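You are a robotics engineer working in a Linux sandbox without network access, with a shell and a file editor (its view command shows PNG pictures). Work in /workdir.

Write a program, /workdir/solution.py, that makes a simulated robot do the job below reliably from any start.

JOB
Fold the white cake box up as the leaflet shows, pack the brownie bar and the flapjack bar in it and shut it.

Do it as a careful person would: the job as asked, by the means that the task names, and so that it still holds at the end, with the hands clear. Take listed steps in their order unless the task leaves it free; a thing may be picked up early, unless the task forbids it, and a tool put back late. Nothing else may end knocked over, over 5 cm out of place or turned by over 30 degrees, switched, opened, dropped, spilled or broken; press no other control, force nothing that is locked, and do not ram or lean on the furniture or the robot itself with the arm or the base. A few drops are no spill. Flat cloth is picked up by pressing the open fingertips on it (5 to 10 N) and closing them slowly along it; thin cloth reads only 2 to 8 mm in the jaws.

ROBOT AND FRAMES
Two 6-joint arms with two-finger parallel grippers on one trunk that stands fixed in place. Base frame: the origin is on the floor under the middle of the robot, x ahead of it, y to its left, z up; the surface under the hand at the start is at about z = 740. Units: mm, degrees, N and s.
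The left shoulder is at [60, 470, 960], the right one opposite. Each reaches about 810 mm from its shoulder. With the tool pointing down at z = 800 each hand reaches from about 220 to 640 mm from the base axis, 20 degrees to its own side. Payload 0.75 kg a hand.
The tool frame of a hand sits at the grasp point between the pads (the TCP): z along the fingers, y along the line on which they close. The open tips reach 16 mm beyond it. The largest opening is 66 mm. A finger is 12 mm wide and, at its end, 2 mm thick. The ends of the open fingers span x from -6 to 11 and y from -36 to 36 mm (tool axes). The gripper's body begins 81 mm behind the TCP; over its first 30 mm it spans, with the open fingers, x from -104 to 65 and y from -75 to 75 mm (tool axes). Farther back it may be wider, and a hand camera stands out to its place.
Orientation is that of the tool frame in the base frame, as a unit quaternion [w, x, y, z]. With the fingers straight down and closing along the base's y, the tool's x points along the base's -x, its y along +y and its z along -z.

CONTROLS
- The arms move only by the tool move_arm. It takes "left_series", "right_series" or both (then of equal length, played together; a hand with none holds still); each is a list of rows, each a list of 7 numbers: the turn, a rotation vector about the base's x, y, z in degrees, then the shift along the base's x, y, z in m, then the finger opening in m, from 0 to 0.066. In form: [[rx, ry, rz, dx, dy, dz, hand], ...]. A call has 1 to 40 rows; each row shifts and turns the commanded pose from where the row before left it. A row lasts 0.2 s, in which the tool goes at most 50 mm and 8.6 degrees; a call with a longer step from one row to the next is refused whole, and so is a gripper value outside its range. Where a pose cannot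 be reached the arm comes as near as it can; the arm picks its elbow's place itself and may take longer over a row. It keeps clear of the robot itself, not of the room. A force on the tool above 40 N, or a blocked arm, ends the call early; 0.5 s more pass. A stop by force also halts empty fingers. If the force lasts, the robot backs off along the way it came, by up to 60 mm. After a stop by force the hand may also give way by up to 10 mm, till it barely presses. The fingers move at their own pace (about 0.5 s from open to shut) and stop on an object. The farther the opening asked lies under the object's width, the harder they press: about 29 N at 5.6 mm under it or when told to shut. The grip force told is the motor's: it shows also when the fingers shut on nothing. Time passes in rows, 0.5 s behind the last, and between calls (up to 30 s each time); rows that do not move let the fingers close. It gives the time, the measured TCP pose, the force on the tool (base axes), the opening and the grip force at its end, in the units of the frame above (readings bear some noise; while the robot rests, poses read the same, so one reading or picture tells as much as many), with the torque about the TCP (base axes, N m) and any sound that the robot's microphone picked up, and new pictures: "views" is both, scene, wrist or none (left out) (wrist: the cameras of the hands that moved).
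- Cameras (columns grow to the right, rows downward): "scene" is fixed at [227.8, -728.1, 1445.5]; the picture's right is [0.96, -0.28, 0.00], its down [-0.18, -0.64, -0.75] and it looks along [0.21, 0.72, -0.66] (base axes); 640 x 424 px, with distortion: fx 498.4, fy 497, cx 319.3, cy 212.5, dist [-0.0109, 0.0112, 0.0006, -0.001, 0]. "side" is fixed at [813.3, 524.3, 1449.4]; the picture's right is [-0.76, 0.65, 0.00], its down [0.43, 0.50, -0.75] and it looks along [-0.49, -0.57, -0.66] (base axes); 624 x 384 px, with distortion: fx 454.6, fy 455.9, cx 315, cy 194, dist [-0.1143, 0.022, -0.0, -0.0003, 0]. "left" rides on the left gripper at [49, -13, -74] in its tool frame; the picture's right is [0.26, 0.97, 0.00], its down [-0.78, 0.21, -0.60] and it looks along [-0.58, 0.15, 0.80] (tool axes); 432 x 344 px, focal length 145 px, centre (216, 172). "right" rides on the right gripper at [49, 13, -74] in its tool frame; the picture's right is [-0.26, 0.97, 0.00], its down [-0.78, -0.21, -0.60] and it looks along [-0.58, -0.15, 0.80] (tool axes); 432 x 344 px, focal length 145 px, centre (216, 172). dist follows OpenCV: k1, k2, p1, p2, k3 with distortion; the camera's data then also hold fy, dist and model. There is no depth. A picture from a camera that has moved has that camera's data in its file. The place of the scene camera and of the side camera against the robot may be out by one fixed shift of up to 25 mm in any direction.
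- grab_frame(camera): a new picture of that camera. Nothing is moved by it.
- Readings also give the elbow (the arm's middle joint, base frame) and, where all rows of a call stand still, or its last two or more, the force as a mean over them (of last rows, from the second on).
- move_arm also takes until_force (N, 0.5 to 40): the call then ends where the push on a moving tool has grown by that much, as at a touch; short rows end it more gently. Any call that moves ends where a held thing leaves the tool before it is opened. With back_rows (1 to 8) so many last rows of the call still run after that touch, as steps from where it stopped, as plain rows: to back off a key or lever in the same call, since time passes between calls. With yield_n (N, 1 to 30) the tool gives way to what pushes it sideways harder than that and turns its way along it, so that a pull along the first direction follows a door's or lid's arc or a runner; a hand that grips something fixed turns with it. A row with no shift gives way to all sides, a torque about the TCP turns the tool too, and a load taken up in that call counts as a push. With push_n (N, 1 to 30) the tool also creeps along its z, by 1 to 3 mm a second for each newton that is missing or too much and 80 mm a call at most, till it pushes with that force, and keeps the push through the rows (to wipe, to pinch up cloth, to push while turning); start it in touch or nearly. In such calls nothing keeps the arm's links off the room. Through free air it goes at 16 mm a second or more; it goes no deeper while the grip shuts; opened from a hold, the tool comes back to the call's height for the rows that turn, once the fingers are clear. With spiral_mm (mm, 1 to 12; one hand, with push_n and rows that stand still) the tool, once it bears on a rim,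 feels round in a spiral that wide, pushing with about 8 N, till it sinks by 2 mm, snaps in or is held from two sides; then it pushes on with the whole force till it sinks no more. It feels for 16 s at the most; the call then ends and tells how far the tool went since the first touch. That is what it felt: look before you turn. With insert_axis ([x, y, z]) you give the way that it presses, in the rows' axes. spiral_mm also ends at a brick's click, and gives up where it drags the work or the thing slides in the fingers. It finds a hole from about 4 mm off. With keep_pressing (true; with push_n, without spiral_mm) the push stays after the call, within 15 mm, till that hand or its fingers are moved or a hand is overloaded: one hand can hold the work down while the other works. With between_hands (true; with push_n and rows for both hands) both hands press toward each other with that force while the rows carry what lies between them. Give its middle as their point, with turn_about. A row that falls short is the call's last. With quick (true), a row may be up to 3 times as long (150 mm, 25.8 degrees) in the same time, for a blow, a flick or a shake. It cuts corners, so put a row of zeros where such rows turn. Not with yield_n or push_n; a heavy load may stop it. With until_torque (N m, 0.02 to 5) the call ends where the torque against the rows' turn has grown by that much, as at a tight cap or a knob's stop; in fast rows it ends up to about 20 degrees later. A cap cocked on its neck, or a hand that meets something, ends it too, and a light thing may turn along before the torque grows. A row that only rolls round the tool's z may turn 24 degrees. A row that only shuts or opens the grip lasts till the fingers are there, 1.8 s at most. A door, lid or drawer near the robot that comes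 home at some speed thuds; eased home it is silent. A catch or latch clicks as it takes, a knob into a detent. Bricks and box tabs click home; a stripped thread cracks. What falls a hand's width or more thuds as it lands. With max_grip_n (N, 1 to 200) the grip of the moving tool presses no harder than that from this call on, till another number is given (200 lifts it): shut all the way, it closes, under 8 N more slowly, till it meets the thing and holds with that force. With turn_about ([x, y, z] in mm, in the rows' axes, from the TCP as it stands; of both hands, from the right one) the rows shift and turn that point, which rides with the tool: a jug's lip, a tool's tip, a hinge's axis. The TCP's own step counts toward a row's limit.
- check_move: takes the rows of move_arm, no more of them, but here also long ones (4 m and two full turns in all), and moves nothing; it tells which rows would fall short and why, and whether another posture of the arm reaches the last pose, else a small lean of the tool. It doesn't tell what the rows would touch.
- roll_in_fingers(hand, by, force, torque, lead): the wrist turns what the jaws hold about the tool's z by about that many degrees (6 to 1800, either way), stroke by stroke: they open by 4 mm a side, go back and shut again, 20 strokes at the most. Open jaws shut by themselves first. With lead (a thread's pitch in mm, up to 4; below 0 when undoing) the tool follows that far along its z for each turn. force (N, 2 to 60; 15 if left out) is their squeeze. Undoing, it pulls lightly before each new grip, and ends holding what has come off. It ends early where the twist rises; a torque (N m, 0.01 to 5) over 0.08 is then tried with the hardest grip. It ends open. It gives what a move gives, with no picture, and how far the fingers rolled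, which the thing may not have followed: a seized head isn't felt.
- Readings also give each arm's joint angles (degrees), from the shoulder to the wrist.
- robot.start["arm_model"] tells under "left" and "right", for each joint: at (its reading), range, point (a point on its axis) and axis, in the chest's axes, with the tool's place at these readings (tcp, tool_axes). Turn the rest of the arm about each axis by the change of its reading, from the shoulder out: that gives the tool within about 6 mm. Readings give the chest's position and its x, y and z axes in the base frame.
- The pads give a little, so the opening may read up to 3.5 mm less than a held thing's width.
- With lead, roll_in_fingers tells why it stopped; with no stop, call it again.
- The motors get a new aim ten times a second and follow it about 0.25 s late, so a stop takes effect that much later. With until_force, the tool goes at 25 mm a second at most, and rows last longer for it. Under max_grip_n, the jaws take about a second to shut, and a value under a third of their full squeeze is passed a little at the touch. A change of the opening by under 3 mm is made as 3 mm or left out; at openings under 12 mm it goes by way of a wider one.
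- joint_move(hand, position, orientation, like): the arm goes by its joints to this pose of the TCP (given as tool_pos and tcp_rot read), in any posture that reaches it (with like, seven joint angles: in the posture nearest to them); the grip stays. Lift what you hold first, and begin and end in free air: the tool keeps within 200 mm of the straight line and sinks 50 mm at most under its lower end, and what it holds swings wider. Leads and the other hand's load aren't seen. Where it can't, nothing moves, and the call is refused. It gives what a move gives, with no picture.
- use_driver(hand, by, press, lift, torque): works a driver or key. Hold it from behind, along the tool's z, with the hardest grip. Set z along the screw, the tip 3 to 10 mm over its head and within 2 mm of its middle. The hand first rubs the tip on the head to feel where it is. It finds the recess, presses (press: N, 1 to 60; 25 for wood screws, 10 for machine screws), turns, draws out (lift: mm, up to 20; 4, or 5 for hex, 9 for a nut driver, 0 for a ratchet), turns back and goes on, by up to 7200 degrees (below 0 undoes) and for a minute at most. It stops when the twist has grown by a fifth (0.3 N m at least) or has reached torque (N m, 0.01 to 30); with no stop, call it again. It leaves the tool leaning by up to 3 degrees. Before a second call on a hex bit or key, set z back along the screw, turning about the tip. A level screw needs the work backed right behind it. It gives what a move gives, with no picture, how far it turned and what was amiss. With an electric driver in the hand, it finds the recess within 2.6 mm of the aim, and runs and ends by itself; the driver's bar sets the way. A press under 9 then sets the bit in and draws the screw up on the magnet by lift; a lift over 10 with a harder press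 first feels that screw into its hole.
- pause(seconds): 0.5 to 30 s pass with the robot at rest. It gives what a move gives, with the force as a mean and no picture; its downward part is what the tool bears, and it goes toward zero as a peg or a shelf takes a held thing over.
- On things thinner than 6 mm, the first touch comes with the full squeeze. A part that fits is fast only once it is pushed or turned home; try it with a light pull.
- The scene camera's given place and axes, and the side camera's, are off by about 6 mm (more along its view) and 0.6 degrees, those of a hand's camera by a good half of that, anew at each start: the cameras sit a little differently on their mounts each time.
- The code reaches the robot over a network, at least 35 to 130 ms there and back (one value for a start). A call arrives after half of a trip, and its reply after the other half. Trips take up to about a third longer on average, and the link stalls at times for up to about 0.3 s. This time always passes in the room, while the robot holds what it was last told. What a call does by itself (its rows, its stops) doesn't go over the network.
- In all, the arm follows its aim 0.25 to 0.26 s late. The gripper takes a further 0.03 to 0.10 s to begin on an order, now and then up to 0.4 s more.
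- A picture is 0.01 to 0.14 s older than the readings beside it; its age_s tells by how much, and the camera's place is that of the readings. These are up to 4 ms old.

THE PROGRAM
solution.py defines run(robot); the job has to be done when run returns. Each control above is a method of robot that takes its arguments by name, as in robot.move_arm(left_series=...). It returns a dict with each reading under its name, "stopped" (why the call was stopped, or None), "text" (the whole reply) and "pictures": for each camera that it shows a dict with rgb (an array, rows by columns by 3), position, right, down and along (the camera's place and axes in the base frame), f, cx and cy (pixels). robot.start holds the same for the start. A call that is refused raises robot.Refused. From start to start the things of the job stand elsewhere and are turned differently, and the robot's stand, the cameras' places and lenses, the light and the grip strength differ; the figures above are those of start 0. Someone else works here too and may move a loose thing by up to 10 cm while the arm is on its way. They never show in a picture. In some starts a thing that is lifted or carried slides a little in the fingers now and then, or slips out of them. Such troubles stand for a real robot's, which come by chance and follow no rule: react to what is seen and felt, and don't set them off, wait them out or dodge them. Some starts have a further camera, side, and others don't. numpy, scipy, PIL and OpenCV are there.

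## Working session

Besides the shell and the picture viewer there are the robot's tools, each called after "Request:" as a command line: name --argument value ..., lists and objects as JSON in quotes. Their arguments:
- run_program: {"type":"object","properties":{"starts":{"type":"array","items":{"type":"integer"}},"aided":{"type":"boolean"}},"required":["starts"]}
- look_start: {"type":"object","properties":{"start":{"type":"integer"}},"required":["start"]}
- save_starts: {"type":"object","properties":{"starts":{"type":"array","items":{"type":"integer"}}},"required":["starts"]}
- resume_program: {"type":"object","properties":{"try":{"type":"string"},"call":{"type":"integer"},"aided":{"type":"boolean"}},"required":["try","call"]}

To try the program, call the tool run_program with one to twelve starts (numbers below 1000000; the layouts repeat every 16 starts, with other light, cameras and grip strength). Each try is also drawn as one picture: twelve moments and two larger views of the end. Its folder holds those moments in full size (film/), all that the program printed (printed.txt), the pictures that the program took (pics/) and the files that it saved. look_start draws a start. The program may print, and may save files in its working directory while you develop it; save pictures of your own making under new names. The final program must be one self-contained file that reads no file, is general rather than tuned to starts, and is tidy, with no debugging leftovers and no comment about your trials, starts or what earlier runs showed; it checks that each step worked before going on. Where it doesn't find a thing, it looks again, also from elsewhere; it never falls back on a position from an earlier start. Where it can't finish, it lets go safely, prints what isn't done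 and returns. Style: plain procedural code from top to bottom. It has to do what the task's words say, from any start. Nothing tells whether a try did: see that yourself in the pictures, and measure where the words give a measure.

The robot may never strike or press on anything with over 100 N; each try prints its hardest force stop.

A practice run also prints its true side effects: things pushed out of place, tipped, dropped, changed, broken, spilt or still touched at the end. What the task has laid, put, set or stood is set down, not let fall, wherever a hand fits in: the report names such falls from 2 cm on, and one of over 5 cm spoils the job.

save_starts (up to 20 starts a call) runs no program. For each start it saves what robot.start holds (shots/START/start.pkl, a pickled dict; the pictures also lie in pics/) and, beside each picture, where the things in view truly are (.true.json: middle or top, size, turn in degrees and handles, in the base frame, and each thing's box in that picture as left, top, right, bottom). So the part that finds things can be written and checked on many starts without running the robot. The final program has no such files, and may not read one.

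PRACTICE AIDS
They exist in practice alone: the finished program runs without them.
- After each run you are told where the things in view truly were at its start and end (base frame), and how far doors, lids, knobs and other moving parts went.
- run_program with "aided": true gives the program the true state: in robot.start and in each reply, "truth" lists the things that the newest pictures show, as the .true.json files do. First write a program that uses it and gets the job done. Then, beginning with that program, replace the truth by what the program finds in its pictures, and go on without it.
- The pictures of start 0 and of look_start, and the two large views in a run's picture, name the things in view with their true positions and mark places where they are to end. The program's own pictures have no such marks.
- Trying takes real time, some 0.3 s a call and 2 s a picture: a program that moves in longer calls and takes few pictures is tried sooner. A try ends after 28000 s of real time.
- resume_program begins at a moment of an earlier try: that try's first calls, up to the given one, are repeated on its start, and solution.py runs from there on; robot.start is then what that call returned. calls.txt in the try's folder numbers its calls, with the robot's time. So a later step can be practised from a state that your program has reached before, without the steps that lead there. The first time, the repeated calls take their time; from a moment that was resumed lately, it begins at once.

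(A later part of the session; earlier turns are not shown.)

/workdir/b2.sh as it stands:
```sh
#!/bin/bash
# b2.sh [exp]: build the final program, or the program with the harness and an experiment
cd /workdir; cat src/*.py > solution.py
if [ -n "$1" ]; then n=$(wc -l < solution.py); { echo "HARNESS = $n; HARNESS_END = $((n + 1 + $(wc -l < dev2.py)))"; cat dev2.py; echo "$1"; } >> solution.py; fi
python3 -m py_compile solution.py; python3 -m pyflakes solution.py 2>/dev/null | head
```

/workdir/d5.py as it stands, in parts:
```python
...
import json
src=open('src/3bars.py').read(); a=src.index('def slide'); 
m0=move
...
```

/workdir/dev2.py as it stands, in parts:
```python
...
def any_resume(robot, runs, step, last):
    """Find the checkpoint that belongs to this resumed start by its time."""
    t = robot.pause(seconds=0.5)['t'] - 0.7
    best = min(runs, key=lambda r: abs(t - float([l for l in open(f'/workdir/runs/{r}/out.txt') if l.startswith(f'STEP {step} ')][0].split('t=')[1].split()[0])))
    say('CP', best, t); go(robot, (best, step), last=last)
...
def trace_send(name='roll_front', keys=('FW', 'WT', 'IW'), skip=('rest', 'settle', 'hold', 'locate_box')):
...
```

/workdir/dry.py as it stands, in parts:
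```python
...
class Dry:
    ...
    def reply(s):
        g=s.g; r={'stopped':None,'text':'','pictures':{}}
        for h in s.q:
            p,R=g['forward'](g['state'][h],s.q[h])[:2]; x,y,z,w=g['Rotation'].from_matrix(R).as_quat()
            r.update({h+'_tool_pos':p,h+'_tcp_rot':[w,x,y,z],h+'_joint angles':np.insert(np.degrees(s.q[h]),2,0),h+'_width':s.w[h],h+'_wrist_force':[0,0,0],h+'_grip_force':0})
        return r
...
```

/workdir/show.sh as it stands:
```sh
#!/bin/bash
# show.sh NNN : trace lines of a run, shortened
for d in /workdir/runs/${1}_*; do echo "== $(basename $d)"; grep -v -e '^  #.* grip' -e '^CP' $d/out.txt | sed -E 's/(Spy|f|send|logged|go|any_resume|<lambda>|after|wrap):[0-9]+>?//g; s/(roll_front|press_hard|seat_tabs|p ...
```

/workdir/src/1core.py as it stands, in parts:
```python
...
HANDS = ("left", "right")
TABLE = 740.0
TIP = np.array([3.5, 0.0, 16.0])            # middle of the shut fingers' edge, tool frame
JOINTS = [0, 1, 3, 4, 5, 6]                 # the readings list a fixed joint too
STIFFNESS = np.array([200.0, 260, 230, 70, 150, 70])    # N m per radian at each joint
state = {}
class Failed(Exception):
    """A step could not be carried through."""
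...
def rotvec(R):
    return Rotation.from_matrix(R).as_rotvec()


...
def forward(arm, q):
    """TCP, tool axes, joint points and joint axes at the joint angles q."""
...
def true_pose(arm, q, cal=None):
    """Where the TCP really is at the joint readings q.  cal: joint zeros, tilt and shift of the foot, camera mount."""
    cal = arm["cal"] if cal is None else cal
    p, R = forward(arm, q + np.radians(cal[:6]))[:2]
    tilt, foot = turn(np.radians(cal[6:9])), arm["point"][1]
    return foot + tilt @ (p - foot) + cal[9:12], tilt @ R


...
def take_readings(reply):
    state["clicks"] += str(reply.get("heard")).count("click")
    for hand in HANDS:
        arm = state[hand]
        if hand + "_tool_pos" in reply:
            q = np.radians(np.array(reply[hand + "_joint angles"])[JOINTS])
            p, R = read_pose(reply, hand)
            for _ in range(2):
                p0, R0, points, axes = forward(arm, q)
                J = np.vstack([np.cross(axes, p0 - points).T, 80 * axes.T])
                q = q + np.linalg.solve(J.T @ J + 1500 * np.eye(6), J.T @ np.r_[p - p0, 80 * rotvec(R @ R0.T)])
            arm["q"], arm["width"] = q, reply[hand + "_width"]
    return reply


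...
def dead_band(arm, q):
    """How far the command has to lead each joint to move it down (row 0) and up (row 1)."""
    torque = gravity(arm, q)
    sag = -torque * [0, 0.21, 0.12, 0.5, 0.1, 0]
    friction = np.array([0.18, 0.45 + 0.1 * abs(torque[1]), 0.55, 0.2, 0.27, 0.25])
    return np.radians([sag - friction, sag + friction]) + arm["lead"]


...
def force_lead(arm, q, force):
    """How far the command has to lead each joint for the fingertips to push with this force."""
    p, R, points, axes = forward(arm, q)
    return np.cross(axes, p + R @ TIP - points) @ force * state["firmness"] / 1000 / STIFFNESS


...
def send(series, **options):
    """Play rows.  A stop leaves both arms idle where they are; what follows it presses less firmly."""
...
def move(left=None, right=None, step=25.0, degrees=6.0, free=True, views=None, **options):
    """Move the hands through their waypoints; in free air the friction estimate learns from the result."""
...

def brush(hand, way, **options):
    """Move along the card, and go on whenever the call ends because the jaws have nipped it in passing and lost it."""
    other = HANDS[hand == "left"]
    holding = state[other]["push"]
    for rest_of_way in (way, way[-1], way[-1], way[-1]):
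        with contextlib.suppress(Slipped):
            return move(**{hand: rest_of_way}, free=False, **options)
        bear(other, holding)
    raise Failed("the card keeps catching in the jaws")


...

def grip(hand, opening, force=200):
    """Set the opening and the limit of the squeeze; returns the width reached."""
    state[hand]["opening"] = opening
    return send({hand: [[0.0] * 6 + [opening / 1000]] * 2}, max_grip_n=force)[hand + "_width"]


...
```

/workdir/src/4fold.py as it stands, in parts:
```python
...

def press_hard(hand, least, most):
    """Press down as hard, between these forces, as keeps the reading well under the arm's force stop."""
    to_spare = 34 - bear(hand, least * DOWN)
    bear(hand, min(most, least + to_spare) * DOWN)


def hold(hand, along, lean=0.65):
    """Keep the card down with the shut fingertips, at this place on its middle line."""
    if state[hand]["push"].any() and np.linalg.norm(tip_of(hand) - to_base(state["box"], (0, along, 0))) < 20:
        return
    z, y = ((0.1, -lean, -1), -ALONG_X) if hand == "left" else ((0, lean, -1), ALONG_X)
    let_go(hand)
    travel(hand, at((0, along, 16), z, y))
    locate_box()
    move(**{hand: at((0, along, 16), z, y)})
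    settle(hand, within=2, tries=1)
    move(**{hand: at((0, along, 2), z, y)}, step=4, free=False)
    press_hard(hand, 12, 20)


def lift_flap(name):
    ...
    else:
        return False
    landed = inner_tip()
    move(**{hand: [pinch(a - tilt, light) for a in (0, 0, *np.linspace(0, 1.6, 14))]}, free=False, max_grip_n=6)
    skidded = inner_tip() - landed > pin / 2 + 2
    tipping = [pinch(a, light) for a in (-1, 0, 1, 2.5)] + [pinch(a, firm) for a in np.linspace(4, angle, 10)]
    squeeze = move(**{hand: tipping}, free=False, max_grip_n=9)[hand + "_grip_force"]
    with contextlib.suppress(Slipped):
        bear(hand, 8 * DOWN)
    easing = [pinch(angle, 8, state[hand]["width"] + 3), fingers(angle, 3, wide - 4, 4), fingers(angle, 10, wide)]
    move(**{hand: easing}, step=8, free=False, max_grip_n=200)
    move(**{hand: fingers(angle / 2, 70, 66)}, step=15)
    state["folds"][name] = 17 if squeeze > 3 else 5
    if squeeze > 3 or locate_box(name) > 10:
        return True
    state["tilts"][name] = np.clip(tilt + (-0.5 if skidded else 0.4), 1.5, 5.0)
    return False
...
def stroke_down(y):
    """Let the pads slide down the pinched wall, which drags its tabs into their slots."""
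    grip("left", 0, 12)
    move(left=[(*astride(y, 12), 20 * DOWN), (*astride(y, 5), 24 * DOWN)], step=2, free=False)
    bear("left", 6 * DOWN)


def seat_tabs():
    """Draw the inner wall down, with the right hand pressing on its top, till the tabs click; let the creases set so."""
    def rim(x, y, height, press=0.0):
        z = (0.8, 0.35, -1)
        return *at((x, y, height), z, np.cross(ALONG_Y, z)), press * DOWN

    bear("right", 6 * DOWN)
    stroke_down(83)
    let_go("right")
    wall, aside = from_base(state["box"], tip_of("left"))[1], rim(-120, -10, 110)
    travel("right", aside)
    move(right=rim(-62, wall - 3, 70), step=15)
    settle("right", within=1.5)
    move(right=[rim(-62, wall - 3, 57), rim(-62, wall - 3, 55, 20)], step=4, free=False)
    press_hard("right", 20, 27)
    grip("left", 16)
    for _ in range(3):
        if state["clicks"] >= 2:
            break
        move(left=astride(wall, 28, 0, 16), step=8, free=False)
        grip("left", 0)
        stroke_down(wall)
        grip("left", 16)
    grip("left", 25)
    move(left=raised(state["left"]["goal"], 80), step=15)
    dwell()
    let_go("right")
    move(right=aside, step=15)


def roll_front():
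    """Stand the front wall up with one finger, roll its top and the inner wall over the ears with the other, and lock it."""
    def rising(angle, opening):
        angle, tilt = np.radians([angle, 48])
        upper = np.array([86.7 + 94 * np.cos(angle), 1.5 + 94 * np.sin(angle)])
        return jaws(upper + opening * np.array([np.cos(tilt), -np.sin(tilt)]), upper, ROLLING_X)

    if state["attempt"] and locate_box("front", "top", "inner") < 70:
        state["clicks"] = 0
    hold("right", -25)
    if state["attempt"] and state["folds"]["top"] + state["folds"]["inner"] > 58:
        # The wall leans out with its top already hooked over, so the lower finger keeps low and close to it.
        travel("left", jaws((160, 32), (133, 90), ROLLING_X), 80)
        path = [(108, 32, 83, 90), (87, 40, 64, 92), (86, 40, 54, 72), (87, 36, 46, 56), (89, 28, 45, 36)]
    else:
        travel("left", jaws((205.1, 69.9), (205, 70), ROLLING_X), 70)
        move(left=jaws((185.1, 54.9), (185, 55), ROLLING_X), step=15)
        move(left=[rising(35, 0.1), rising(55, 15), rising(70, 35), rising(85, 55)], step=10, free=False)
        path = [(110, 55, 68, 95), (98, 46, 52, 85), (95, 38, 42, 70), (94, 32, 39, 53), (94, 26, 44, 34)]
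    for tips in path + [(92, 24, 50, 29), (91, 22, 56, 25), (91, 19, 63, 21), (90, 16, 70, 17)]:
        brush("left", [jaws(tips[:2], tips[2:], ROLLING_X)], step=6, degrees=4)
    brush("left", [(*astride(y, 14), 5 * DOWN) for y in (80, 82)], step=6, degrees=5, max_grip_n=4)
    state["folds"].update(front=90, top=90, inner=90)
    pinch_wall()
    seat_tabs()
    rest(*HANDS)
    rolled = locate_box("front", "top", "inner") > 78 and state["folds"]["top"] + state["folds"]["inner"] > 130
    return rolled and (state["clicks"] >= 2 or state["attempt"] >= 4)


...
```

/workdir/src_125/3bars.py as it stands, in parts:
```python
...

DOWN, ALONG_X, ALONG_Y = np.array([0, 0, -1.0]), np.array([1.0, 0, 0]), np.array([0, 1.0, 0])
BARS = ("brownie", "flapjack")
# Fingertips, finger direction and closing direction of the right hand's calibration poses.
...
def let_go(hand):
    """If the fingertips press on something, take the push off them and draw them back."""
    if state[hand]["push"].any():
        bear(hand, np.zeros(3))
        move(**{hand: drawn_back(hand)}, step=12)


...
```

```bash
cd /workdir; ./show.sh 138 140 | tail -n +8; ./show.sh 139 140 | tail -n +8
```

```text
#335 brush:264 L x39 [103 35][52 44] w52.0 g2.4 F[-17 28 15] R[-9 -7 5] F[3 -1 28] 91.1/15.2/94.4 d -6 17 1 
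#336 brush:264 L x39 [102 34][55 41] w47.8 g12.5 F[-16 26 16] R[-9 -7 6] F[2 -1 27] 90.8/7.9/106.3 d -6 16 1 
#337 brush:264 L x39 [102 34][60 39] w42.8 g19.6 F[-18 27 17] R[-9 -7 6] F[0 -2 27] 90.7/3.4/115.5 d -6 16 1 
#338 brush:264 L x41 [102 24][73 27] w29.6 g3.8 F[-8 18 10] R[-9 -7 6] F[0 -3 29] 90.5/12.8/130.7 d -5 15 0 
#339 brush:264 L x42 [102 24][77 25] w24.4 g13.7 F[-6 14 16] R[-9 -8 6] F[2 -3 29] 90.5/21.1/129.5 d -5 15 0 
#340 brush:264 L x40 [103 22][77 22] w25.4 g3.9 F[21 -19 -3] R[-9 -7 6] F[-1 -3 30] 90.4/24.2/128.4 d -5 15 0 
#341 pw:1212>grip L x39 [102 22][89 22] w13.6 g13.5 F[8 -2 -1] R[-9 -7 6] F[0 -3 28] 90.5/44.9/125.2 d -5 16 1 
#342 pw:1213 L x39 [102 22][93 22] w9.0 g20.6 F[15 -9 -3] R[-9 -8 6] F[-1 -4 28] 90.6/54.4/123.0 d -5 15 1 
#343 st:1235>bear L x39 [102 22][94 22] w8.4 g19.3 F[13 -6 -1] R[-8 -3 6] F[-6 -22 22] 90.5/57.4/121.6 d -5 15 1 
#344 st:1236>stroke_down:1224>grip L x39 [102 22][93 22] w8.8 g13.0 F[19 -12 -2] R[-9 -3 6] F[-4 -20 21] 90.5/57.9/120.8 d -5 15 1 
  STOP 345 stroke_down:1225 stopped in row 3 (left hand):  at 40 N (the readings are  [ 15. -18.   0.] [-1. -2.  2.]
#345 st:1236>stroke_down:1225 L x40 [102 16][94 16] w8.6 g9.9 F[15 -18  0] R[-9 -3 6] F[-1 -2 2] 90.5/58.7/120.6 d -5 15 1 
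  PRINT Cut short: stopped in row 3 (left hand):  at 40 N (the readings are from after the 
  SEARCH [397.4 -33.8  -1.5] -> [389.4  -5.8   0.9]
  RETRY roll_front 1
  #357 located [388.2  -2.6   1.2] dbox [ 8.8  5.6 -0.2] bare 0.079 FW 66/52 WT 0/31 IW 90/74 | RS=91 LS=88 RFE=88 LFE=88 RBE=88 LBE=93 FW=5
  PRINT Cut short: the box isn't where it was
  SEARCH [381.1  14.2   1.3] -> [389.1  -5.8   1.3]
  RETRY roll_front 2
  #373 located [388.3  -2.8   1.1] dbox [ 8.7  5.8 -0.1] bare 0.080 FW 60/52 WT 0/31 IW 121/74 | 
  #377 located [385.2  14.1   1. ] dbox [ 11.8 -11.1  -0. ] bare 0.124 | 
#384 brush:264 L x44 [110 32][84 93] w65.6 g0.0 F[-11  6  7] R[1 -21  6] F[8 9 19] 51.9/30.6/73.4 d 14 -7 0 
#385 brush:264 L x43 [88 46][66 98] w56.8 g0.5 F[-2 5 -9] R[1 -21  6] F[6 8 19] 79.5/30.6/73.3 d 14 -7 0 
#386 brush:264 L x42 [85 47][53 79] w45.0 g0.2 F[-1 5 -8] R[1 -21  6] F[7 7 20] 83.8/30.6/73.3 d 14 -7 0 
#387 brush:264 L x38 [86 38][45 58] w45.0 g0.3 F[-14 11  3] R[1 -21  6] F[6 8 20] 81.0/30.8/73.4 d 14 -7 0 
#388 brush:264 L x37 [85 31][41 40] w44.8 g0.2 F[-13 13  4] R[1 -21  6] F[6 6 20] 81.1/36.6/88.9 d 14 -8 0 
#389 brush:264 L x37 [86 28][44 34] w42.0 g0.7 F[-12 13  5] R[0 -21  6] F[5 7 19] 83.1/36.5/96.4 d 14 -8 0 
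#390 brush:264 L x36 [83 26][50 30] w33.2 g1.3 F[-11 12  3] R[0 -21  6] F[5 6 19] 86.2/35.1/107.4 d 14 -8 0 
#391 brush:264 L x35 [87 20][59 23] w28.4 g0.6 F[-3 1 5] R[0 -21  6] F[5 6 19] 89.1/45.4/115.2 d 14 -8 0 
#392 brush:264 L x35 [84 19][64 20] w19.8 g0.8 F[-14 15  3] R[0 -21  6] F[4 6 19] 90.1/48.3/120.9 d 14 -8 0 
#393 brush:264 L x32 [82 18][70 18] w12.8 g3.7 F[17 -22 -10] R[0 -21  6] F[4 6 20] 90.6/53.1/123.3 d 13 -7 0 
#394 pw:1212>grip L x31 [80 17][72 18] w8.2 g23.7 F[11 -17 -4] R[-1 -21  6] F[4 7 19] 90.5/57.3/122.0 d 13 -6 1 
#395 pw:1213 L x31 [80 17][72 18] w8.4 g24.3 F[18 -24 -6] R[-1 -21  6] F[4 7 20] 90.5/58.1/121.3 d 13 -6 1 
#396 st:1235>bear L x31 [81 17][73 18] w8.4 g24.4 F[14 -20 -6] R[-1 -20  6] F[-2 -2 11] 90.5/58.4/121.0 d 12 -6 1 
#397 st:1236>stroke_down:1224>grip L x30 [81 17][73 18] w8.6 g13.4 F[8 -13 -7] R[-1 -20  6] F[-3 -2 12] 90.5/58.7/120.7 d 12 -6 1 
#398 st:1236>stroke_down:1225 L x29 [82 3][74 3] w8.8 g11.1 F[0 -2 23] R[-1 -20  6] F[-1 0 9] 90.5/60.5/119.1 d 12 -5 1 
#399 st:1236>stroke_down:1226>bear L x27 [83 3][74 3] w8.8 g10.9 F[-1 3 7] R[-2 -20  6] F[-2 -2 13] 90.5/60.5/119.1 d 11 -5 2 
#400 st:1237>let_bear L x27 [83 3][74 3] w8.6 g10.8 F[4 -2 9] R[-2 -20  6] F[-4 -4 0] 90.5/60.5/119.1 d 11 -5 2 
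#401 st:1237>let_ L x26 [83 3][74 3] w8.6 g10.5 F[5 -2 9] R[0 -54 86] F[9 11 -7] 90.5/60.5/119.1 d 11 -5 2 
#403 st:1240 L x26 [83 3][74 3] w8.6 g9.8 F[4 -1 9] R[-58 77 71] F[-5 -17  2] 90.5/60.5/119.1 d 10 -5 2 
#406 st:1242 L x26 [83 3][74 3] w8.8 g10.5 F[4 -2 8] R[-61 75 59] F[1 13 23] 90.5/60.8/118.7 d 10 -5 2 
#407 st:1243>bear L x26 [83 3][74 3] w8.6 g10.2 F[5 -1 8] R[-61 75 59] F[2 15 20] 90.4/61.4/118.2 d 10 -5 2 
  TEXT 408 ["right hand out of reach, approached as far as the arm can: row 3 (row 3: the arm would meet the robot's body; short by 3.0 mm a
#408 st:1243>bear L x26 [83 3][74 3] w8.6 g10.7 F[4 -2 9] R[-61 75 59] F[3 17 22] 90.4/61.8/117.8 d 10 -5 2 
  PRINT Cut short: a row was out of reach
  TEXT 413 ["right hand out of reach, approached as far as the arm can: row 2 (row 2: the arm would meet the robot's body; short by 10.0 mm 
  PRINT Backing off: a row was out of reach
  SEARCH [385.2  14.1   1. ] -> [385.2   6.1   4.6]
STEP 17 roll_front FAILED call 423 t=828 cpu=5 peak 37 l brush:264 | LS=90 WT=39
END RS=91 LS=90 RFE=88 LFE=89 RBE=88 LBE=93 FW=52 WT=39 IW=74 BW=-0 LID=0 RW=0 LW=0 LF=0 [ 78. 309.   9.] [192. 302.   9.]
#295 brush:264 L x39 [93 30][42 39] w50.9 g0.2 F[-10 14  4] R[2 -24  7] F[1 1 26] 90.5/28.1/90.0 d -1 -2 -1 
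#296 brush:264 L x38 [89 28][48 34] w42.0 g0.4 F[-11 14  5] R[2 -24  7] F[0 0 25] 90.1/26.7/101.2 d -1 -2 -1 
  STOP 297 brush:264 stopped in row 2 (left hand): the held thing left the tool; the commanded pose is now the measu [-3.  5.  0.] [2. 0. 3.
#297 brush:264 L x39 [89 27][55 30] w33.9 g0.6 F[-3 5 0] R[2 -23  7] F[2 0 3] 90.4/25.9/111.8 d 0 -2 -1 
#298 bear L x39 [89 27][55 30] w33.9 g0.8 F[-4 3 1] R[2 -24  7] F[14 15 24] 90.1/25.6/111.9 d 0 -2 -1 
#299 brush:264 L x39 [90 21][56 23] w33.8 g0.4 F[-10 13  6] R[2 -24  7] F[14 14 24] 87.4/24.7/119.5 d 0 -2 -1 
#300 brush:264 L x40 [89 20][61 22] w28.2 g1.6 F[0 -3 6] R[2 -24  7] F[14 14 25] 89.4/23.9/125.9 d 0 -2 -1 
  STOP 301 brush:264 stopped in row 2 (left hand): the held thing left the tool; the commanded pose is now the measu [-2.  1. -0.] [1. 0. 4.
#301 brush:264 L x41 [88 19][69 20] w19.5 g4.7 F[-2 1 0] R[2 -24  7] F[1 0 4] 90.5/27.9/132.9 d 0 -3 -1 
#302 bear L x41 [88 19][69 20] w19.6 g4.4 F[0 2 -2] R[2 -24  7] F[9 9 27] 90.5/27.9/132.8 d 0 -3 -1 
#303 brush:264 L x41 [88 19][69 20] w19.3 g3.9 F[-10 11  9] R[2 -24  7] F[9 8 28] 90.5/28.4/132.7 d 0 -3 -1 
#304 brush:264 L x41 [88 18][69 19] w19.2 g3.4 F[-1 -1 -2] R[2 -24  7] F[8 8 28] 90.5/30.2/132.1 d 0 -3 -1 
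#305 pw:1212>grip L x41 [88 18][78 18] w10.3 g23.6 F[0 1 0] R[2 -24  7] F[7 7 28] 90.6/48.9/126.3 d 0 -3 -1 
#306 pw:1213 L x41 [88 18][80 18] w8.2 g30.8 F[11 -12  1] R[2 -24  7] F[8 7 28] 90.6/55.8/123.2 d 0 -3 -1 
#307 st:1235>bear L x41 [88 18][80 18] w8.2 g30.8 F[10 -11  0] R[2 -24  7] F[6 4 15] 90.5/57.4/121.9 d 0 -3 -1 
#308 st:1236>stroke_down:1224>grip L x41 [88 18][79 18] w8.5 g14.6 F[5 -7 -3] R[2 -24  7] F[6 6 16] 90.5/57.9/121.3 d 0 -3 -1 
#309 st:1236>stroke_down:1225 L x38 [88 2][79 2] w9.0 g11.8 F[0 2 28] R[2 -24  7] F[6 5 13] 90.5/59.4/119.9 d -1 -2 -1 
#310 st:1236>stroke_down:1226>bear L x38 [89 3][80 3] w9.0 g12.0 F[-10 12 14] R[2 -24  7] F[5 4 15] 90.5/59.5/119.9 d -1 -2 -1 
#311 st:1237>let_bear L x38 [89 3][80 3] w8.8 g11.9 F[-10 10 14] R[1 -23  7] F[1 1 0] 90.5/59.5/119.9 d -1 -2 -1 
#312 st:1237>let_ L x38 [89 3][80 3] w8.8 g11.6 F[-8 9 14] R[-2 -62 82] F[8 8 -8] 90.5/59.6/119.8 d -1 -3 -1 
#314 st:1240 L x38 [89 3][80 3] w8.8 g11.6 F[-5 6 15] R[-59 85 73] F[-5 -18  4] 90.5/59.7/119.8 d 0 -3 -1 
#316 st:1242 L x38 [89 3][80 3] w8.8 g11.9 F[-3 4 14] R[-63 80 60] F[1 2 27] 90.3/63.2/116.5 d 0 -3 -1 
#317 st:1243>bear L x38 [89 3][80 3] w8.8 g11.7 F[-2 4 14] R[-62 80 59] F[5 20 24] 90.3/66.9/113.0 d 0 -3 -1 
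#318 st:1243>bear L x38 [88 3][80 3] w8.8 g11.6 F[-4 3 15] R[-63 80 59] F[7 20 22] 90.2/67.6/112.3 d 0 -3 -1 
#319 st:1244>grip L x38 [92 3][76 3] w16.1 g0.3 F[0 -1 0] R[-63 80 59] F[7 19 22] 90.1/68.9/108.0 d -1 -3 -1 
#320 st:1248 L x39 [93 24][77 24] w15.9 g0.0 F[3 -6 -6] R[-63 80 59] F[8 18 22] 90.0/69.4/108.3 d 0 -3 -1 
#321 st:1249>grip L x39 [89 25][81 25] w8.2 g32.8 F[8 -11 -3] R[-63 80 59] F[6 18 23] 90.0/69.5/110.6 d 0 -2 0 
#322 st:1250>stroke_down:1224>grip L x39 [89 25][81 25] w8.5 g14.7 F[8 -11 -1] R[-63 79 59] F[6 17 24] 90.0/69.5/110.5 d 0 -2 0 
#323 st:1250>stroke_down:1225 L x37 [89 2][80 2] w9.0 g12.8 F[-1 3 26] R[-63 79 59] F[7 13 24] 90.0/70.5/109.6 d 0 -3 0 
#324 st:1250>stroke_down:1226>bear L x37 [89 3][80 3] w9.0 g13.0 F[-9 11 13] R[-63 79 59] F[4 11 24] 89.9/70.5/109.6 d 0 -3 0 
#325 st:1251>grip L x38 [93 3][77 3] w16.1 g0.1 F[1 -2 0] R[-63 79 59] F[6 12 24] 89.9/69.4/109.2 d -1 -3 -1 
#326 st:1248 L x40 [93 24][77 24] w15.9 g0.1 F[5 -6 -6] R[-64 79 59] F[6 11 24] 89.9/69.5/109.0 d -1 -3 -1 
#327 st:1249>grip L x40 [90 25][82 25] w8.2 g33.2 F[-1 0 -3] R[-64 79 59] F[5 9 25] 90.0/69.7/110.4 d 0 -2 0 
#328 st:1250>stroke_down:1224>grip L x40 [90 25][81 24] w8.5 g14.6 F[12 -16  0] R[-64 78 59] F[4 9 24] 90.0/69.7/110.4 d 0 -2 0 
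#329 st:1250>stroke_down:1225 L x38 [89 2][80 2] w9.0 g13.0 F[10 -11 29] R[-64 78 59] F[6 9 24] 90.0/70.4/109.7 d 0 -2 0 
#330 st:1250>stroke_down:1226>bear L x38 [90 2][81 2] w9.0 g12.3 F[-9 10 14] R[-64 78 59] F[4 7 24] 89.9/70.4/109.7 d 0 -2 0 
#331 st:1251>grip L x38 [93 3][77 3] w16.1 g0.3 F[1 0 1] R[-64 78 59] F[4 8 24] 89.9/69.4/109.2 d 0 -3 0 
#332 st:1248 L x37 [94 24][77 24] w16.1 g0.1 F[-2 1 -6] R[-64 78 59] F[4 8 24] 89.9/69.5/109.0 d 0 -3 0 
#333 st:1249>grip L x38 [89 24][81 24] w8.2 g32.6 F[7 -8 -2] R[-64 78 59] F[3 7 25] 90.0/69.7/110.4 d 0 -3 0 
#334 st:1250>stroke_down:1224>grip L x37 [89 24][81 24] w8.5 g14.6 F[8 -11 -2] R[-64 78 59] F[3 6 26] 90.0/69.7/110.4 d 0 -3 0 
#335 st:1250>stroke_down:1225 L x37 [89 2][80 2] w9.0 g12.1 F[4 -7 28] R[-64 78 59] F[4 8 23] 89.9/70.5/109.5 d 0 -3 0 
#336 st:1250>stroke_down:1226>bear L x38 [89 3][80 2] w8.8 g12.8 F[-4 6 14] R[-64 78 59] F[4 5 24] 89.9/70.5/109.5 d 0 -3 0 
#337 st:1251>grip L x38 [93 3][77 3] w16.1 g0.5 F[1 0 1] R[-64 78 59] F[3 5 27] 89.9/69.4/109.1 d 0 -3 0 
#338 st:1252>grip L x38 [98 3][73 3] w24.9 g0.0 F[1 0 0] R[-64 78 59] F[4 6 25] 89.9/69.5/109.1 d 0 -3 0 
#339 st:1253 L x36 [99 74][74 74] w24.9 g0.0 F[1 -2 -6] R[-64 78 59] F[4 5 25] 89.9/69.6/108.9 d 0 -3 0 
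#341 st:1255>let_bear L x36 [98 78][73 78] w24.9 g0.1 F[5 -5 -4] R[-64 78 60] F[1 2 -1] 90.4/53.5/79.7 d 0 -4 0 
#342 st:1255>let_ L x37 [97 78][73 78] w24.9 g0.1 F[5 -5 -4] R[-100  61 136] F[5 16 -5] 52.2/40.4/77.1 d 0 -4 0 
#343 st:1256 L x36 [97 79][73 79] w24.9 g0.0 F[-1 0 -5] R[-122 -12 109] F[4 15 -6] 52.2/40.4/77.1 d 0 -4 0 
  #347 located [384.7  -9.1   2.8] dbox [-0.7 -3.9 -0.8] bare 0.000 FW 50/52 WT 51/40 IW 89/77 | RS=92 LS=92 RFE=88 LFE=88 RBE=89 LBE=87 FW=
  RETRY roll_front 1
  #350 located [384.9  -9.5   2.8] dbox [-0.9 -3.5 -0.8] bare 0.001 FW 53/52 WT 1/40 IW 117/77 | 
  #354 located [385.2  -9.6   2.6] dbox [-1.2 -3.4 -0.6] bare 0.002 | 
#361 brush:264 L x41 [110 31][85 89] w63.1 g0.3 F[-8 7 7] R[2 -24  7] F[10 12 21] 57.0/40.4/77.1 d 0 -1 -1 
#362 brush:264 L x42 [91 36][67 88] w57.1 g0.7 F[-6 8 5] R[2 -24  7] F[8 10 22] 88.9/40.4/77.1 d 0 -1 -1 
#363 brush:264 L x42 [89 39][57 71] w45.4 g0.5 F[-3 4 -7] R[2 -25  7] F[7 9 22] 90.4/40.4/77.1 d 1 -2 -2 
#364 brush:264 L x42 [91 36][50 55] w45.4 g1.2 F[-11 13  4] R[2 -25  7] F[7 8 22] 87.6/40.4/77.1 d 1 -2 -2 
#365 brush:264 L x42 [95 28][48 36] w47.7 g27.3 F[-9 11 5] R[2 -25  7] F[5 8 22] 77.8/9.5/113.3 d 1 -2 -2 
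#366 brush:264 L x41 [94 28][48 34] w46.6 g29.1 F[-11 13  6] R[2 -25  7] F[5 8 22] 79.4/0.0/122.6 d 1 -2 -2 
#367 brush:264 L x42 [94 28][47 33] w46.5 g28.6 F[-9 11 6] R[2 -25  7] F[6 9 22] 80.0/-0.0/123.1 d 1 -2 -2 
#368 brush:264 L x42 [94 28][47 32] w46.4 g28.9 F[8 -15 12] R[2 -25  7] F[5 10 21] 80.2/0.0/123.2 d 0 -2 -2 
#369 brush:264 L x41 [94 28][48 32] w46.4 g27.9 F[-4 -1 9] R[2 -25  7] F[6 7 21] 80.4/0.4/123.2 d 0 -2 -2 
#370 brush:264 L x39 [98 22][49 23] w48.3 g4.8 F[6 -15 -1] R[2 -25  7] F[6 7 22] 76.7/18.1/105.0 d 0 -2 -2 
#371 pw:1212>grip L x39 [96 22][50 24] w45.9 g32.6 F[14 -24  0] R[1 -25  7] F[5 8 21] 77.8/4.5/117.6 d 0 -2 -2 
#372 pw:1213 L x39 [96 22][50 24] w45.6 g32.0 F[13 -21 -6] R[1 -25  7] F[4 7 22] 77.4/3.2/118.3 d 0 -2 -2 
#373 pw:1216>grip L x39 [97 22][50 25] w46.6 g10.0 F[13 -20 -4] R[1 -25  7] F[3 7 21] 76.5/10.9/111.2 d 0 -2 -2 
#374 pw:1217 L x38 [102 24][55 16] w47.9 g17.5 F[-16 18  9] R[1 -25  7] F[5 8 21] 78.3/12.3/111.3 d 0 -2 -1 
#375 pw:1212>grip L x38 [102 24][55 16] w47.5 g31.9 F[-14 16  7] R[1 -25  7] F[4 7 21] 78.4/13.0/110.7 d 0 -2 -1 
#376 pw:1213 L x38 [103 22][55 24] w47.5 g32.4 F[8 -13  1] R[1 -25  7] F[3 6 22] 70.7/8.9/110.6 d 0 -2 -1 
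#377 pw:1216>grip L x39 [103 22][55 24] w47.9 g16.9 F[9 -13  1] R[1 -25  7] F[4 6 21] 70.2/10.1/109.6 d 0 -2 -1 
#378 pw:1217 L x39 [104 24][56 15] w48.1 g17.9 F[-16 19  9] R[1 -26  7] F[4 6 22] 76.7/14.7/107.9 d 0 -2 -1 
#379 pw:1212>grip L x39 [103 24][56 15] w47.9 g32.0 F[1 -3 10] R[1 -26  7] F[5 7 22] 76.8/14.7/107.9 d 0 -2 -1 
#380 pw:1213 L x39 [104 22][56 23] w47.9 g32.2 F[8 -14  0] R[1 -26  7] F[3 6 23] 69.2/9.8/108.0 d 0 -3 -2 
#381 pw:1216>grip L x39 [104 21][56 24] w48.1 g17.6 F[8 -13  0] R[1 -26  7] F[4 5 22] 69.0/10.9/107.0 d 0 -3 -2 
#382 pw:1217 L x39 [103 24][56 15] w48.1 g17.8 F[-16 18  7] R[1 -26  7] F[3 7 22] 76.6/15.0/107.7 d 0 -3 -2 
#383 pw:1212>grip L x39 [103 24][56 15] w47.9 g32.0 F[0 0 10] R[1 -26  7] F[3 5 22] 76.9/14.7/108.1 d 0 -3 -2 
#384 pw:1213 L x39 [105 21][57 23] w47.9 g32.2 F[10 -14  1] R[1 -26  7] F[3 5 23] 68.1/11.1/108.1 d 0 -3 -2 
#385 pw:1216>grip L x39 [104 21][56 23] w48.0 g17.1 F[-4 2 -3] R[1 -26  7] F[3 5 23] 68.2/11.8/107.0 d 0 -3 -2 
#386 pw:1217 L x39 [105 23][57 15] w48.1 g17.6 F[-16 20  8] R[1 -26  7] F[4 5 22] 74.7/16.8/104.9 d 0 -3 -2 
#387 pw:1212>grip L x39 [105 23][57 14] w47.9 g31.9 F[-4 4 8] R[1 -26  7] F[2 5 22] 74.8/16.8/105.0 d 0 -3 -2 
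#388 pw:1213 L x39 [105 21][58 22] w47.9 g32.6 F[11 -13 -1] R[1 -26  7] F[2 5 23] 66.7/12.0/105.5 d 0 -3 -2 
#389 pw:1216>grip L x39 [105 21][57 22] w48.1 g17.5 F[9 -12 -1] R[1 -26  7] F[2 4 22] 66.6/13.1/104.4 d 0 -3 -2 
#390 pw:1217 L x39 [105 23][57 14] w48.1 g18.1 F[-15 18  8] R[1 -26  7] F[3 6 22] 74.7/17.2/104.5 d 0 -3 -2 
#391 pw:1212>grip L x39 [105 23][57 14] w47.9 g31.8 F[-5 7 8] R[1 -26  7] F[2 4 23] 74.7/17.1/104.6 d 0 -3 -2 
#392 pw:1213 L x39 [105 20][58 22] w47.9 g31.9 F[9 -13  0] R[1 -26  7] F[3 4 22] 66.6/12.8/104.7 d 0 -3 -2 
#393 pw:1216>grip L x39 [105 21][57 23] w48.1 g17.7 F[8 -12 -1] R[1 -26  7] F[2 5 23] 67.0/12.9/103.8 d 0 -3 -2 
#394 pw:1217 L x39 [105 22][58 14] w48.1 g17.4 F[-14 18  7] R[1 -26  7] F[2 4 23] 73.5/17.4/104.0 d 0 -3 -2 
  PRINT Cut short: the inner wall doesn't lie against the front wall
  SEARCH [385.2  -9.6   2.6] -> [389.2 -17.6   1.4]
  RETRY roll_front 2
  #406 located [386.2 -18.4   1.8] dbox [-1.2 -2.6 -0.8] bare 0.011 FW 46/52 WT 88/18 IW 0/77 | WT=18
  #410 located [386.2 -18.4   1.7] dbox [-1.2 -2.6 -0.7] bare 0.000 | 
#416 brush:264 L x40 [111 29][86 87] w63.1 g0.1 F[-9 7 7] R[1 -24  7] F[10 11 22] 53.5/17.5/77.1 d 0 -2 -1 
#417 brush:264 L x42 [91 38][68 90] w57.1 g0.3 F[-10 11  6] R[1 -24  7] F[9 10 23] 87.5/17.5/77.1 d 0 -3 -1 
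#418 brush:264 L x41 [89 39][57 71] w45.6 g1.2 F[-2 5 -6] R[1 -25  7] F[8 10 23] 90.4/17.5/77.1 d 0 -3 -1 
#419 brush:264 L x42 [89 37][48 57] w45.4 g0.9 F[-11 11  4] R[1 -25  7] F[6 9 23] 90.1/20.6/77.6 d 0 -3 -1 
#420 brush:264 L x41 [92 29][47 37] w45.8 g0.6 F[-9 13 4] R[1 -25  7] F[6 8 22] 83.5/29.4/96.7 d 0 -3 -2 
#421 brush:264 L x41 [94 27][50 32] w43.5 g0.1 F[-12 15  4] R[1 -25  7] F[6 8 21] 83.4/31.9/101.4 d 0 -3 -2 
#422 brush:264 L x41 [91 26][58 29] w33.1 g0.0 F[-11 14  4] R[1 -25  7] F[7 8 22] 86.2/32.5/109.3 d 0 -3 -2 
  STOP 423 brush:264 stopped in row 2 (left hand): the held thing left the tool; the commanded pose is now the measu [-5.  5.  0.] [1. 0. 2.
#423 brush:264 L x41 [90 23][63 25] w26.6 g0.4 F[-5 5 0] R[1 -24  7] F[1 0 2] 88.1/36.5/115.0 d 0 -3 -2 
#424 bear L x41 [90 23][63 25] w26.7 g0.8 F[-3 4 -1] R[1 -25  7] F[8 6 26] 88.1/36.5/114.7 d 0 -3 -2 
#425 brush:264 L x39 [90 17][63 19] w26.6 g0.8 F[4 -3 6] R[1 -25  7] F[8 7 27] 88.6/38.2/116.8 d 0 -3 -2 
#426 brush:264 L x39 [90 14][69 15] w20.6 g0.7 F[-9 12 4] R[1 -25  7] F[7 5 27] 90.0/40.9/123.5 d 0 -3 -2 
  STOP 427 brush:264 stopped in row 3 (left hand): the held thing left the tool; the commanded pose is now the measu [-2.  3.  0.] [1. 1. 3.
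#427 brush:264 L x38 [89 11][78 11] w11.1 g12.3 F[-2 3 0] R[1 -24  7] F[1 1 3] 90.6/50.9/124.7 d 0 -3 -2 
#428 bear L x38 [89 11][78 11] w11.5 g5.5 F[-8 10 0] R[1 -25  7] F[11 12 26] 90.5/52.6/123.1 d 0 -3 -2 
#429 brush:264 L x38 [89 11][78 11] w11.2 g4.3 F[-12 14  8] R[1 -25  7] F[10 12 26] 90.5/53.7/122.5 d 0 -3 -2 
#430 pw:1212>grip L x38 [88 10][80 10] w8.1 g32.7 F[-13 14  8] R[1 -25  7] F[11 12 25] 90.6/56.7/122.6 d 0 -3 -2 
#431 pw:1213 L x38 [88 10][80 10] w8.1 g32.9 F[7 -9 -8] R[1 -25  7] F[9 11 25] 90.5/57.5/121.9 d 0 -3 -2 
#432 st:1235>bear L x38 [88 10][80 10] w8.1 g33.0 F[6 -6 -8] R[1 -25  7] F[6 6 14] 90.5/57.7/121.6 d 0 -3 -2 
#433 st:1236>stroke_down:1224>grip L x38 [89 10][80 10] w8.5 g14.6 F[14 -16 -5] R[1 -25  7] F[6 6 15] 90.5/58.3/121.1 d 0 -3 -2 
#434 st:1236>stroke_down:1225 L x37 [89 3][80 3] w9.0 g12.5 F[-2 2 28] R[1 -25  7] F[5 6 12] 90.5/59.5/119.8 d 0 -3 -1 
#435 st:1236>stroke_down:1226>bear L x37 [89 3][80 3] w8.8 g11.7 F[4 -4 16] R[1 -25  7] F[4 5 12] 90.5/59.6/119.8 d 0 -3 -1 
#436 st:1237>let_bear L x37 [89 3][80 3] w8.8 g12.0 F[3 -4 16] R[1 -24  7] F[1 2 0] 90.5/59.6/119.8 d 0 -3 -1 
#437 st:1237>let_ L x37 [89 3][80 3] w8.8 g12.2 F[3 -4 15] R[0 -60 84] F[10 10 -8] 90.5/59.7/119.8 d 0 -3 -1 
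#440 st:1240 L x37 [89 3][80 3] w8.8 g11.3 F[2 -1 15] R[-62 80 67] F[-6 -18  4] 90.5/59.8/119.7 d 0 -3 -1 
#442 st:1242 L x37 [89 3][80 3] w8.8 g11.8 F[3 -3 15] R[-63 81 59] F[0 2 29] 90.4/60.8/118.7 d 0 -3 -2 
#443 st:1243>bear L x37 [89 3][80 3] w8.8 g12.0 F[2 -3 14] R[-63 81 59] F[3 1 23] 90.5/63.5/116.2 d 0 -3 -2 
#444 st:1243>bear L x37 [89 3][80 3] w8.8 g11.7 F[3 -2 13] R[-63 81 60] F[3 11 28] 90.4/65.4/114.5 d 0 -3 -2 
#445 st:1244>grip L x37 [93 3][77 3] w15.9 g0.1 F[1 -1 0] R[-63 81 59] F[5 10 29] 90.2/68.5/108.3 d 0 -3 -2 
#446 st:1248 L x39 [92 27][76 27] w15.8 g0.1 F[7 -9 -5] R[-63 81 59] F[4 11 29] 89.9/69.6/106.7 d 0 -3 -2 
#447 st:1249>grip L x39 [88 27][80 27] w8.2 g32.8 F[-3 2 -2] R[-63 81 59] F[3 8 30] 90.0/69.7/110.4 d -1 -3 -2 
#448 st:1250>stroke_down:1224>grip L x39 [88 27][80 27] w8.5 g14.7 F[8 -10  0] R[-63 80 59] F[4 10 29] 90.0/69.7/110.3 d -1 -3 -2 
#449 st:1250>stroke_down:1225 L x37 [89 2][80 2] w9.0 g12.6 F[-8 8 25] R[-63 80 59] F[4 8 28] 89.9/71.1/109.0 d 0 -3 -2 
#450 st:1250>stroke_down:1226>bear L x38 [89 2][80 2] w9.0 g11.9 F[10 -10 16] R[-63 80 59] F[4 7 29] 89.9/71.1/109.0 d 0 -3 -2 
#451 st:1251>grip L x38 [93 3][77 3] w16.1 g0.1 F[1 -1 0] R[-63 81 59] F[4 6 28] 89.8/71.2/107.7 d 0 -3 -2 
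#452 st:1248 L x39 [93 25][77 25] w15.9 g0.0 F[-2 2 -8] R[-63 80 59] F[4 7 28] 89.7/71.5/107.3 d 0 -3 -2 
#453 st:1249>grip L x40 [89 25][81 25] w8.2 g32.6 F[6 -8 -2] R[-63 80 59] F[2 5 30] 90.2/71.6/108.6 d 0 -3 -2 
#454 st:1250>stroke_down:1224>grip L x40 [89 26][80 26] w8.8 g13.5 F[5 -7 -2] R[-63 80 58] F[3 4 29] 90.3/77.2/103.1 d 0 -3 -2 
  HEARD 455 click, click stroke_down:1225
#455 st:1250>stroke_down:1225 L x37 [88 2][79 2] w9.0 g12.0 F[7 -10 30] R[-63 78 56] F[5 8 27] 90.5/94.0/86.5 d 0 -3 -2 
#456 st:1250>stroke_down:1226>bear L x38 [89 2][80 2] w9.0 g12.3 F[5 -6 16] R[-63 78 56] F[4 7 28] 90.5/94.0/86.5 d 0 -3 -2 
#457 st:1251>grip L x38 [93 3][77 3] w16.1 g0.5 F[0 0 0] R[-63 78 56] F[3 6 29] 90.5/94.0/86.5 d 0 -3 -2 
#458 st:1252>grip L x38 [98 3][72 3] w25.1 g0.1 F[-9 10 1] R[-63 78 56] F[4 7 28] 90.5/94.0/86.5 d 0 -3 -2 
#459 st:1253 L x35 [96 78][71 78] w25.1 g0.1 F[-2 0 -7] R[-63 78 56] F[4 6 28] 90.5/94.0/86.5 d 0 -3 -2 
#461 st:1255>let_bear L x37 [95 82][70 82] w25.1 g0.0 F[3 -4 -4] R[-64 79 56] F[1 8 -3] 89.5/92.6/86.6 d -1 -3 -2 
#462 st:1255>let_ L x37 [95 83][70 83] w25.1 g0.1 F[5 -5 -4] R[-101  65 133] F[5 17 -5] 89.5/92.6/86.6 d -1 -3 -2 
#463 st:1256 L x38 [95 83][69 84] w25.1 g0.0 F[2 -4 -5] R[-120  -8 109] F[3 15 -7] 89.5/92.6/86.6 d -1 -3 -2 
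  #467 located [386.5 -18.8   1.2] dbox [-1.5 -2.2 -1.2] bare 0.000 FW 88/90 WT 86/93 IW 90/87 | RBE=87 FW=90 WT=93 IW=87
STEP 17 roll_front ok call 468 t=919 cpu=7 peak 33 l stroke_down:1225 | 
END RS=91 LS=91 RFE=90 LFE=90 RBE=87 LBE=87 FW=90 WT=93 IW=87 BW=-0 LID=-0 RW=0 LW=0 LF=0 [ 53. 379.   9.] [156. 406.   9.]
```

```bash
cd /workdir; ./show.sh 138 140 | head -8; ./show.sh 139 140 | head -8; ls runs/138_start155/pics | awk -F_ '$1>=327 && $1<=338' | grep png | tr '\n' ' '; cat mont.py | head -20
```

```text
== 138_start155
#329 roll_front:1275 L x28 [195 48][195 48] w0.0 g18.9 F[-12  6  6] R[-9 -6 6] F[4 0 27] 44.5/1.4/20.6 d -6 17 1 
#330 roll_front:1276 L x30 [135 49][98 90] w54.8 g0.1 F[-12 10  6] R[-9 -6 6] F[3 0 26] 85.3/3.5/23.8 d -6 17 1 
#331 brush:264 L x31 [114 51][72 91] w57.6 g0.0 F[-12 12  4] R[-9 -6 6] F[2 0 26] 90.5/10.1/35.1 d -6 17 1 
#332 brush:264 L x32 [104 45][58 85] w60.8 g1.5 F[-13 16  9] R[-9 -6 6] F[2 -1 26] 90.7/15.2/46.1 d -6 17 1 
#333 brush:264 L x35 [103 40][51 72] w61.6 g3.0 F[-19 25 13] R[-9 -6 6] F[2 -1 28] 91.2/16.2/60.4 d -6 17 1 
#334 brush:264 L x38 [103 34][48 56] w59.8 g2.3 F[-15 23 10] R[-9 -7 6] F[2 -1 28] 91.2/16.1/79.0 d -6 17 1 
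#335 brush:264 L x39 [103 35][52 44] w52.0 g2.4 F[-17 28 15] R[-9 -7 5] F[3 -1 28] 91.1/15.2/94.4 d -6 17 1 
== 139_start152
#289 roll_front:1275 L x40 [185 54][185 54] w0.0 g26.1 F[-8 5 5] R[2 -23  7] F[1 1 25] 43.9/1.4/22.0 d 0 -2 -1 
#290 roll_front:1276 L x39 [134 54][97 95] w54.9 g0.0 F[-9 8 6] R[2 -23  7] F[2 0 25] 75.5/3.0/24.7 d 0 -2 -1 
#291 brush:264 L x39 [111 55][69 95] w57.8 g0.1 F[-9 9 4] R[2 -24  7] F[1 1 26] 90.2/4.1/26.6 d 0 -2 -1 
#292 brush:264 L x40 [99 46][53 85] w60.6 g0.0 F[-10 11  4] R[2 -24  7] F[2 1 25] 90.5/12.7/42.1 d -1 -2 -1 
#293 brush:264 L x40 [95 40][44 72] w60.6 g0.1 F[-11 12  6] R[2 -24  7] F[0 1 25] 90.5/23.3/52.8 d -1 -2 -1 
#294 brush:264 L x40 [93 36][39 57] w57.9 g0.2 F[-7 10 4] R[2 -24  7] F[2 1 26] 90.1/28.2/67.6 d -1 -2 -1 
#295 brush:264 L x39 [93 30][42 39] w50.9 g0.2 F[-10 14  4] R[2 -24  7] F[1 1 26] 90.5/28.1/90.0 d -1 -2 -1 
import sys,cv2,numpy as np
# mont.py out cols scale files...
out,cols,sc=sys.argv[1],int(sys.argv[2]),float(sys.argv[3])
ims=[]
for f in sys.argv[4:]:
    crop=None
    if '@' in f: f,c=f.split('@'); crop=list(map(int,c.split(',')))
    im=cv2.imread(f)
    if crop: im=im[crop[1]:crop[3],crop[0]:crop[2]]
    im=(255*(im/255.)**0.7).astype('u1')
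    im=cv2.resize(im,None,fx=sc,fy=sc,interpolation=cv2.INTER_CUBIC if sc>1 else cv2.INTER_AREA)
    cv2.putText(im,f.split('/')[-1][:-4],(3,12),0,0.42,(0,255,255),1); ims.append(im)
h=max(i.shape[0] for i in ims); w=max(i.shape[1] for i in ims)
M=np.zeros((h*((len(ims)+cols-1)//cols),w*cols,3),'u1')
for k,i in enumerate(ims): M[k//cols*h:k//cols*h+i.shape[0],k%cols*w:k%cols*w+i.shape[1]]=i
cv2.imwrite(out,M)
```

```bash
cd /workdir; grep -n "bear(\|press_hard" src/*.py; python3 - <<'E'
p='src/1core.py'; s=open(p).read()
old=s[s.index('def brush('):s.index('def grip(')]
s=s.replace(old,'''def shift_aim(hand, aim, push):
    """Take the command to these joint angles while the fingertips rest on something."""
    arm = state[hand]
    (p0, R0), (p1, R1) = forward(arm, arm["aim"])[:2], forward(arm, aim)[:2]
    row = [*(np.degrees(rotvec(R1 @ R0.T)) / 4).tolist(), *((p1 - p0) / 4000).tolist(), float(arm["opening"]) / 1000]
    send({hand: [row] * 4})
    arm.update(aim=aim, goal=true_pose(arm, arm["q"]), push=push)


def bear(hand, force):
    """Let the fingertips push down with this force on what they touch, beyond the joints' friction."""
    arm = state[hand]
    lead, band = force_lead(arm, arm["q"], force * DOWN), dead_band(arm, arm["q"])
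    shift_aim(hand, arm["q"] + lead + band.mean(0) + np.clip(lead / 0.003, -1, 1) * (band[1] - band[0]) / 2, force * DOWN)


def press_down(hand, force=24):
    """Push down till this force is read, friction included; so a push can come close to the force stop and stay under it."""
    arm = state[hand]
    for _ in range(3):
        shift_aim(hand, arm["aim"] + 0.8 * force_lead(arm, arm["q"], force * DOWN + arm["force"]), force * DOWN)


def brush(hand, way, **options):
    """Move along the card that the other hand holds down; go on if the jaws nip it in passing and lose it again."""
    for rest_of_way in (way, way[-1], way[-1], way[-1]):
        with contextlib.suppress(Slipped):
            return move(**{hand: rest_of_way}, free=False, **options)
        press_down(HANDS[hand == "left"])
    raise Failed("the card keeps catching in the jaws")


''')
s=s.replace('''arm["q"], arm["width"] = q, reply[hand + "_width"]''','''arm.update(q=q, width=reply[hand + "_width"], force=np.array(reply[hand + "_wrist_force"], float))''')
s=s.replace('''TABLE = 740.0
''','''TABLE = 740.0
DOWN, ALONG_X, ALONG_Y = np.array([0, 0, -1.0]), np.array([1.0, 0, 0]), np.array([0, 1.0, 0])
''')
open(p,'w').write(s)
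p='src/3bars.py'; s=open(p).read()
s=s.replace('''DOWN, ALONG_X, ALONG_Y = np.array([0, 0, -1.0]), np.array([1.0, 0, 0]), np.array([0, 1.0, 0])
''','').replace('bear(hand, np.zeros(3))','bear(hand, 0)')
open(p,'w').write(s)
p='src/5run.py'; s=open(p).read()
s=s.replace('bear(hand, np.zeros(3))','bear(hand, 0)')
open(p,'w').write(s)
p='src/4fold.py'; s=open(p).read()
s=s.replace(s[s.index('def press_hard('):s.index('def hold(')],'')
s=s.replace('press_hard(hand, 12, 20)','press_down(hand)').replace('bear(hand, 8 * DOWN)','bear(hand, 8)').replace('bear("left", 6 * DOWN)','bear("left", 6)').replace('bear("right", 6 * DOWN)','bear("right", 6)').replace('press_hard("right", 20, 27)','press_down("right", 35)')
s=s.replace("(86, 40, 54, 72), (87, 36, 46, 56), (89, 28, 45, 36)]","(85, 40, 55, 72), (84, 36, 49, 56), (85, 29, 48, 37)]")
open(p,'w').write(s)
E
grep -n "bear(\|press_hard\|press_down" src/*.py | cut -c1-120
cat > exp/seatB.py <<'E'
def run(robot):
    G["ATTEMPTS"] = 2; trace_send('seat_tabs', keys=('FW', 'WT', 'IW'), skip=('rest', 'settle', 'hold', 'locate_box', 'travel', 'let_go')); any_resume(robot, ["127_start%d" % s for s in (152,155,156,159,160)], 16, 17)
E
./b2.sh "$(cat exp/seatB.py)"; awk 'length>125{print FILENAME":"FNR}' src/*.py
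```

```text
src/1core.py:265:        bear(other, holding)
src/1core.py:269:def bear(hand, force):
src/3bars.py:44:        bear(hand, np.zeros(3))
src/4fold.py:10:def press_hard(hand, least, most):
src/4fold.py:12:    to_spare = 34 - bear(hand, least * DOWN)
src/4fold.py:13:    bear(hand, min(most, least + to_spare) * DOWN)
src/4fold.py:27:    press_hard(hand, 12, 20)
src/4fold.py:73:        bear(hand, 8 * DOWN)
src/4fold.py:214:    bear("left", 6 * DOWN)
src/4fold.py:223:    bear("right", 6 * DOWN)
src/4fold.py:231:    press_hard("right", 20, 27)
src/5run.py:29:                bear(hand, np.zeros(3))
src/1core.py:268:def bear(hand, force):
src/1core.py:275:def press_down(hand, force=24):
src/1core.py:287:        press_down(HANDS[hand == "left"])
src/3bars.py:43:        bear(hand, 0)
src/4fold.py:21:    press_down(hand)
src/4fold.py:67:        bear(hand, 8)
src/4fold.py:208:    bear("left", 6)
src/4fold.py:217:    bear("right", 6)
src/4fold.py:225:    press_down("right", 35)
src/5run.py:29:                bear(hand, 0)
```

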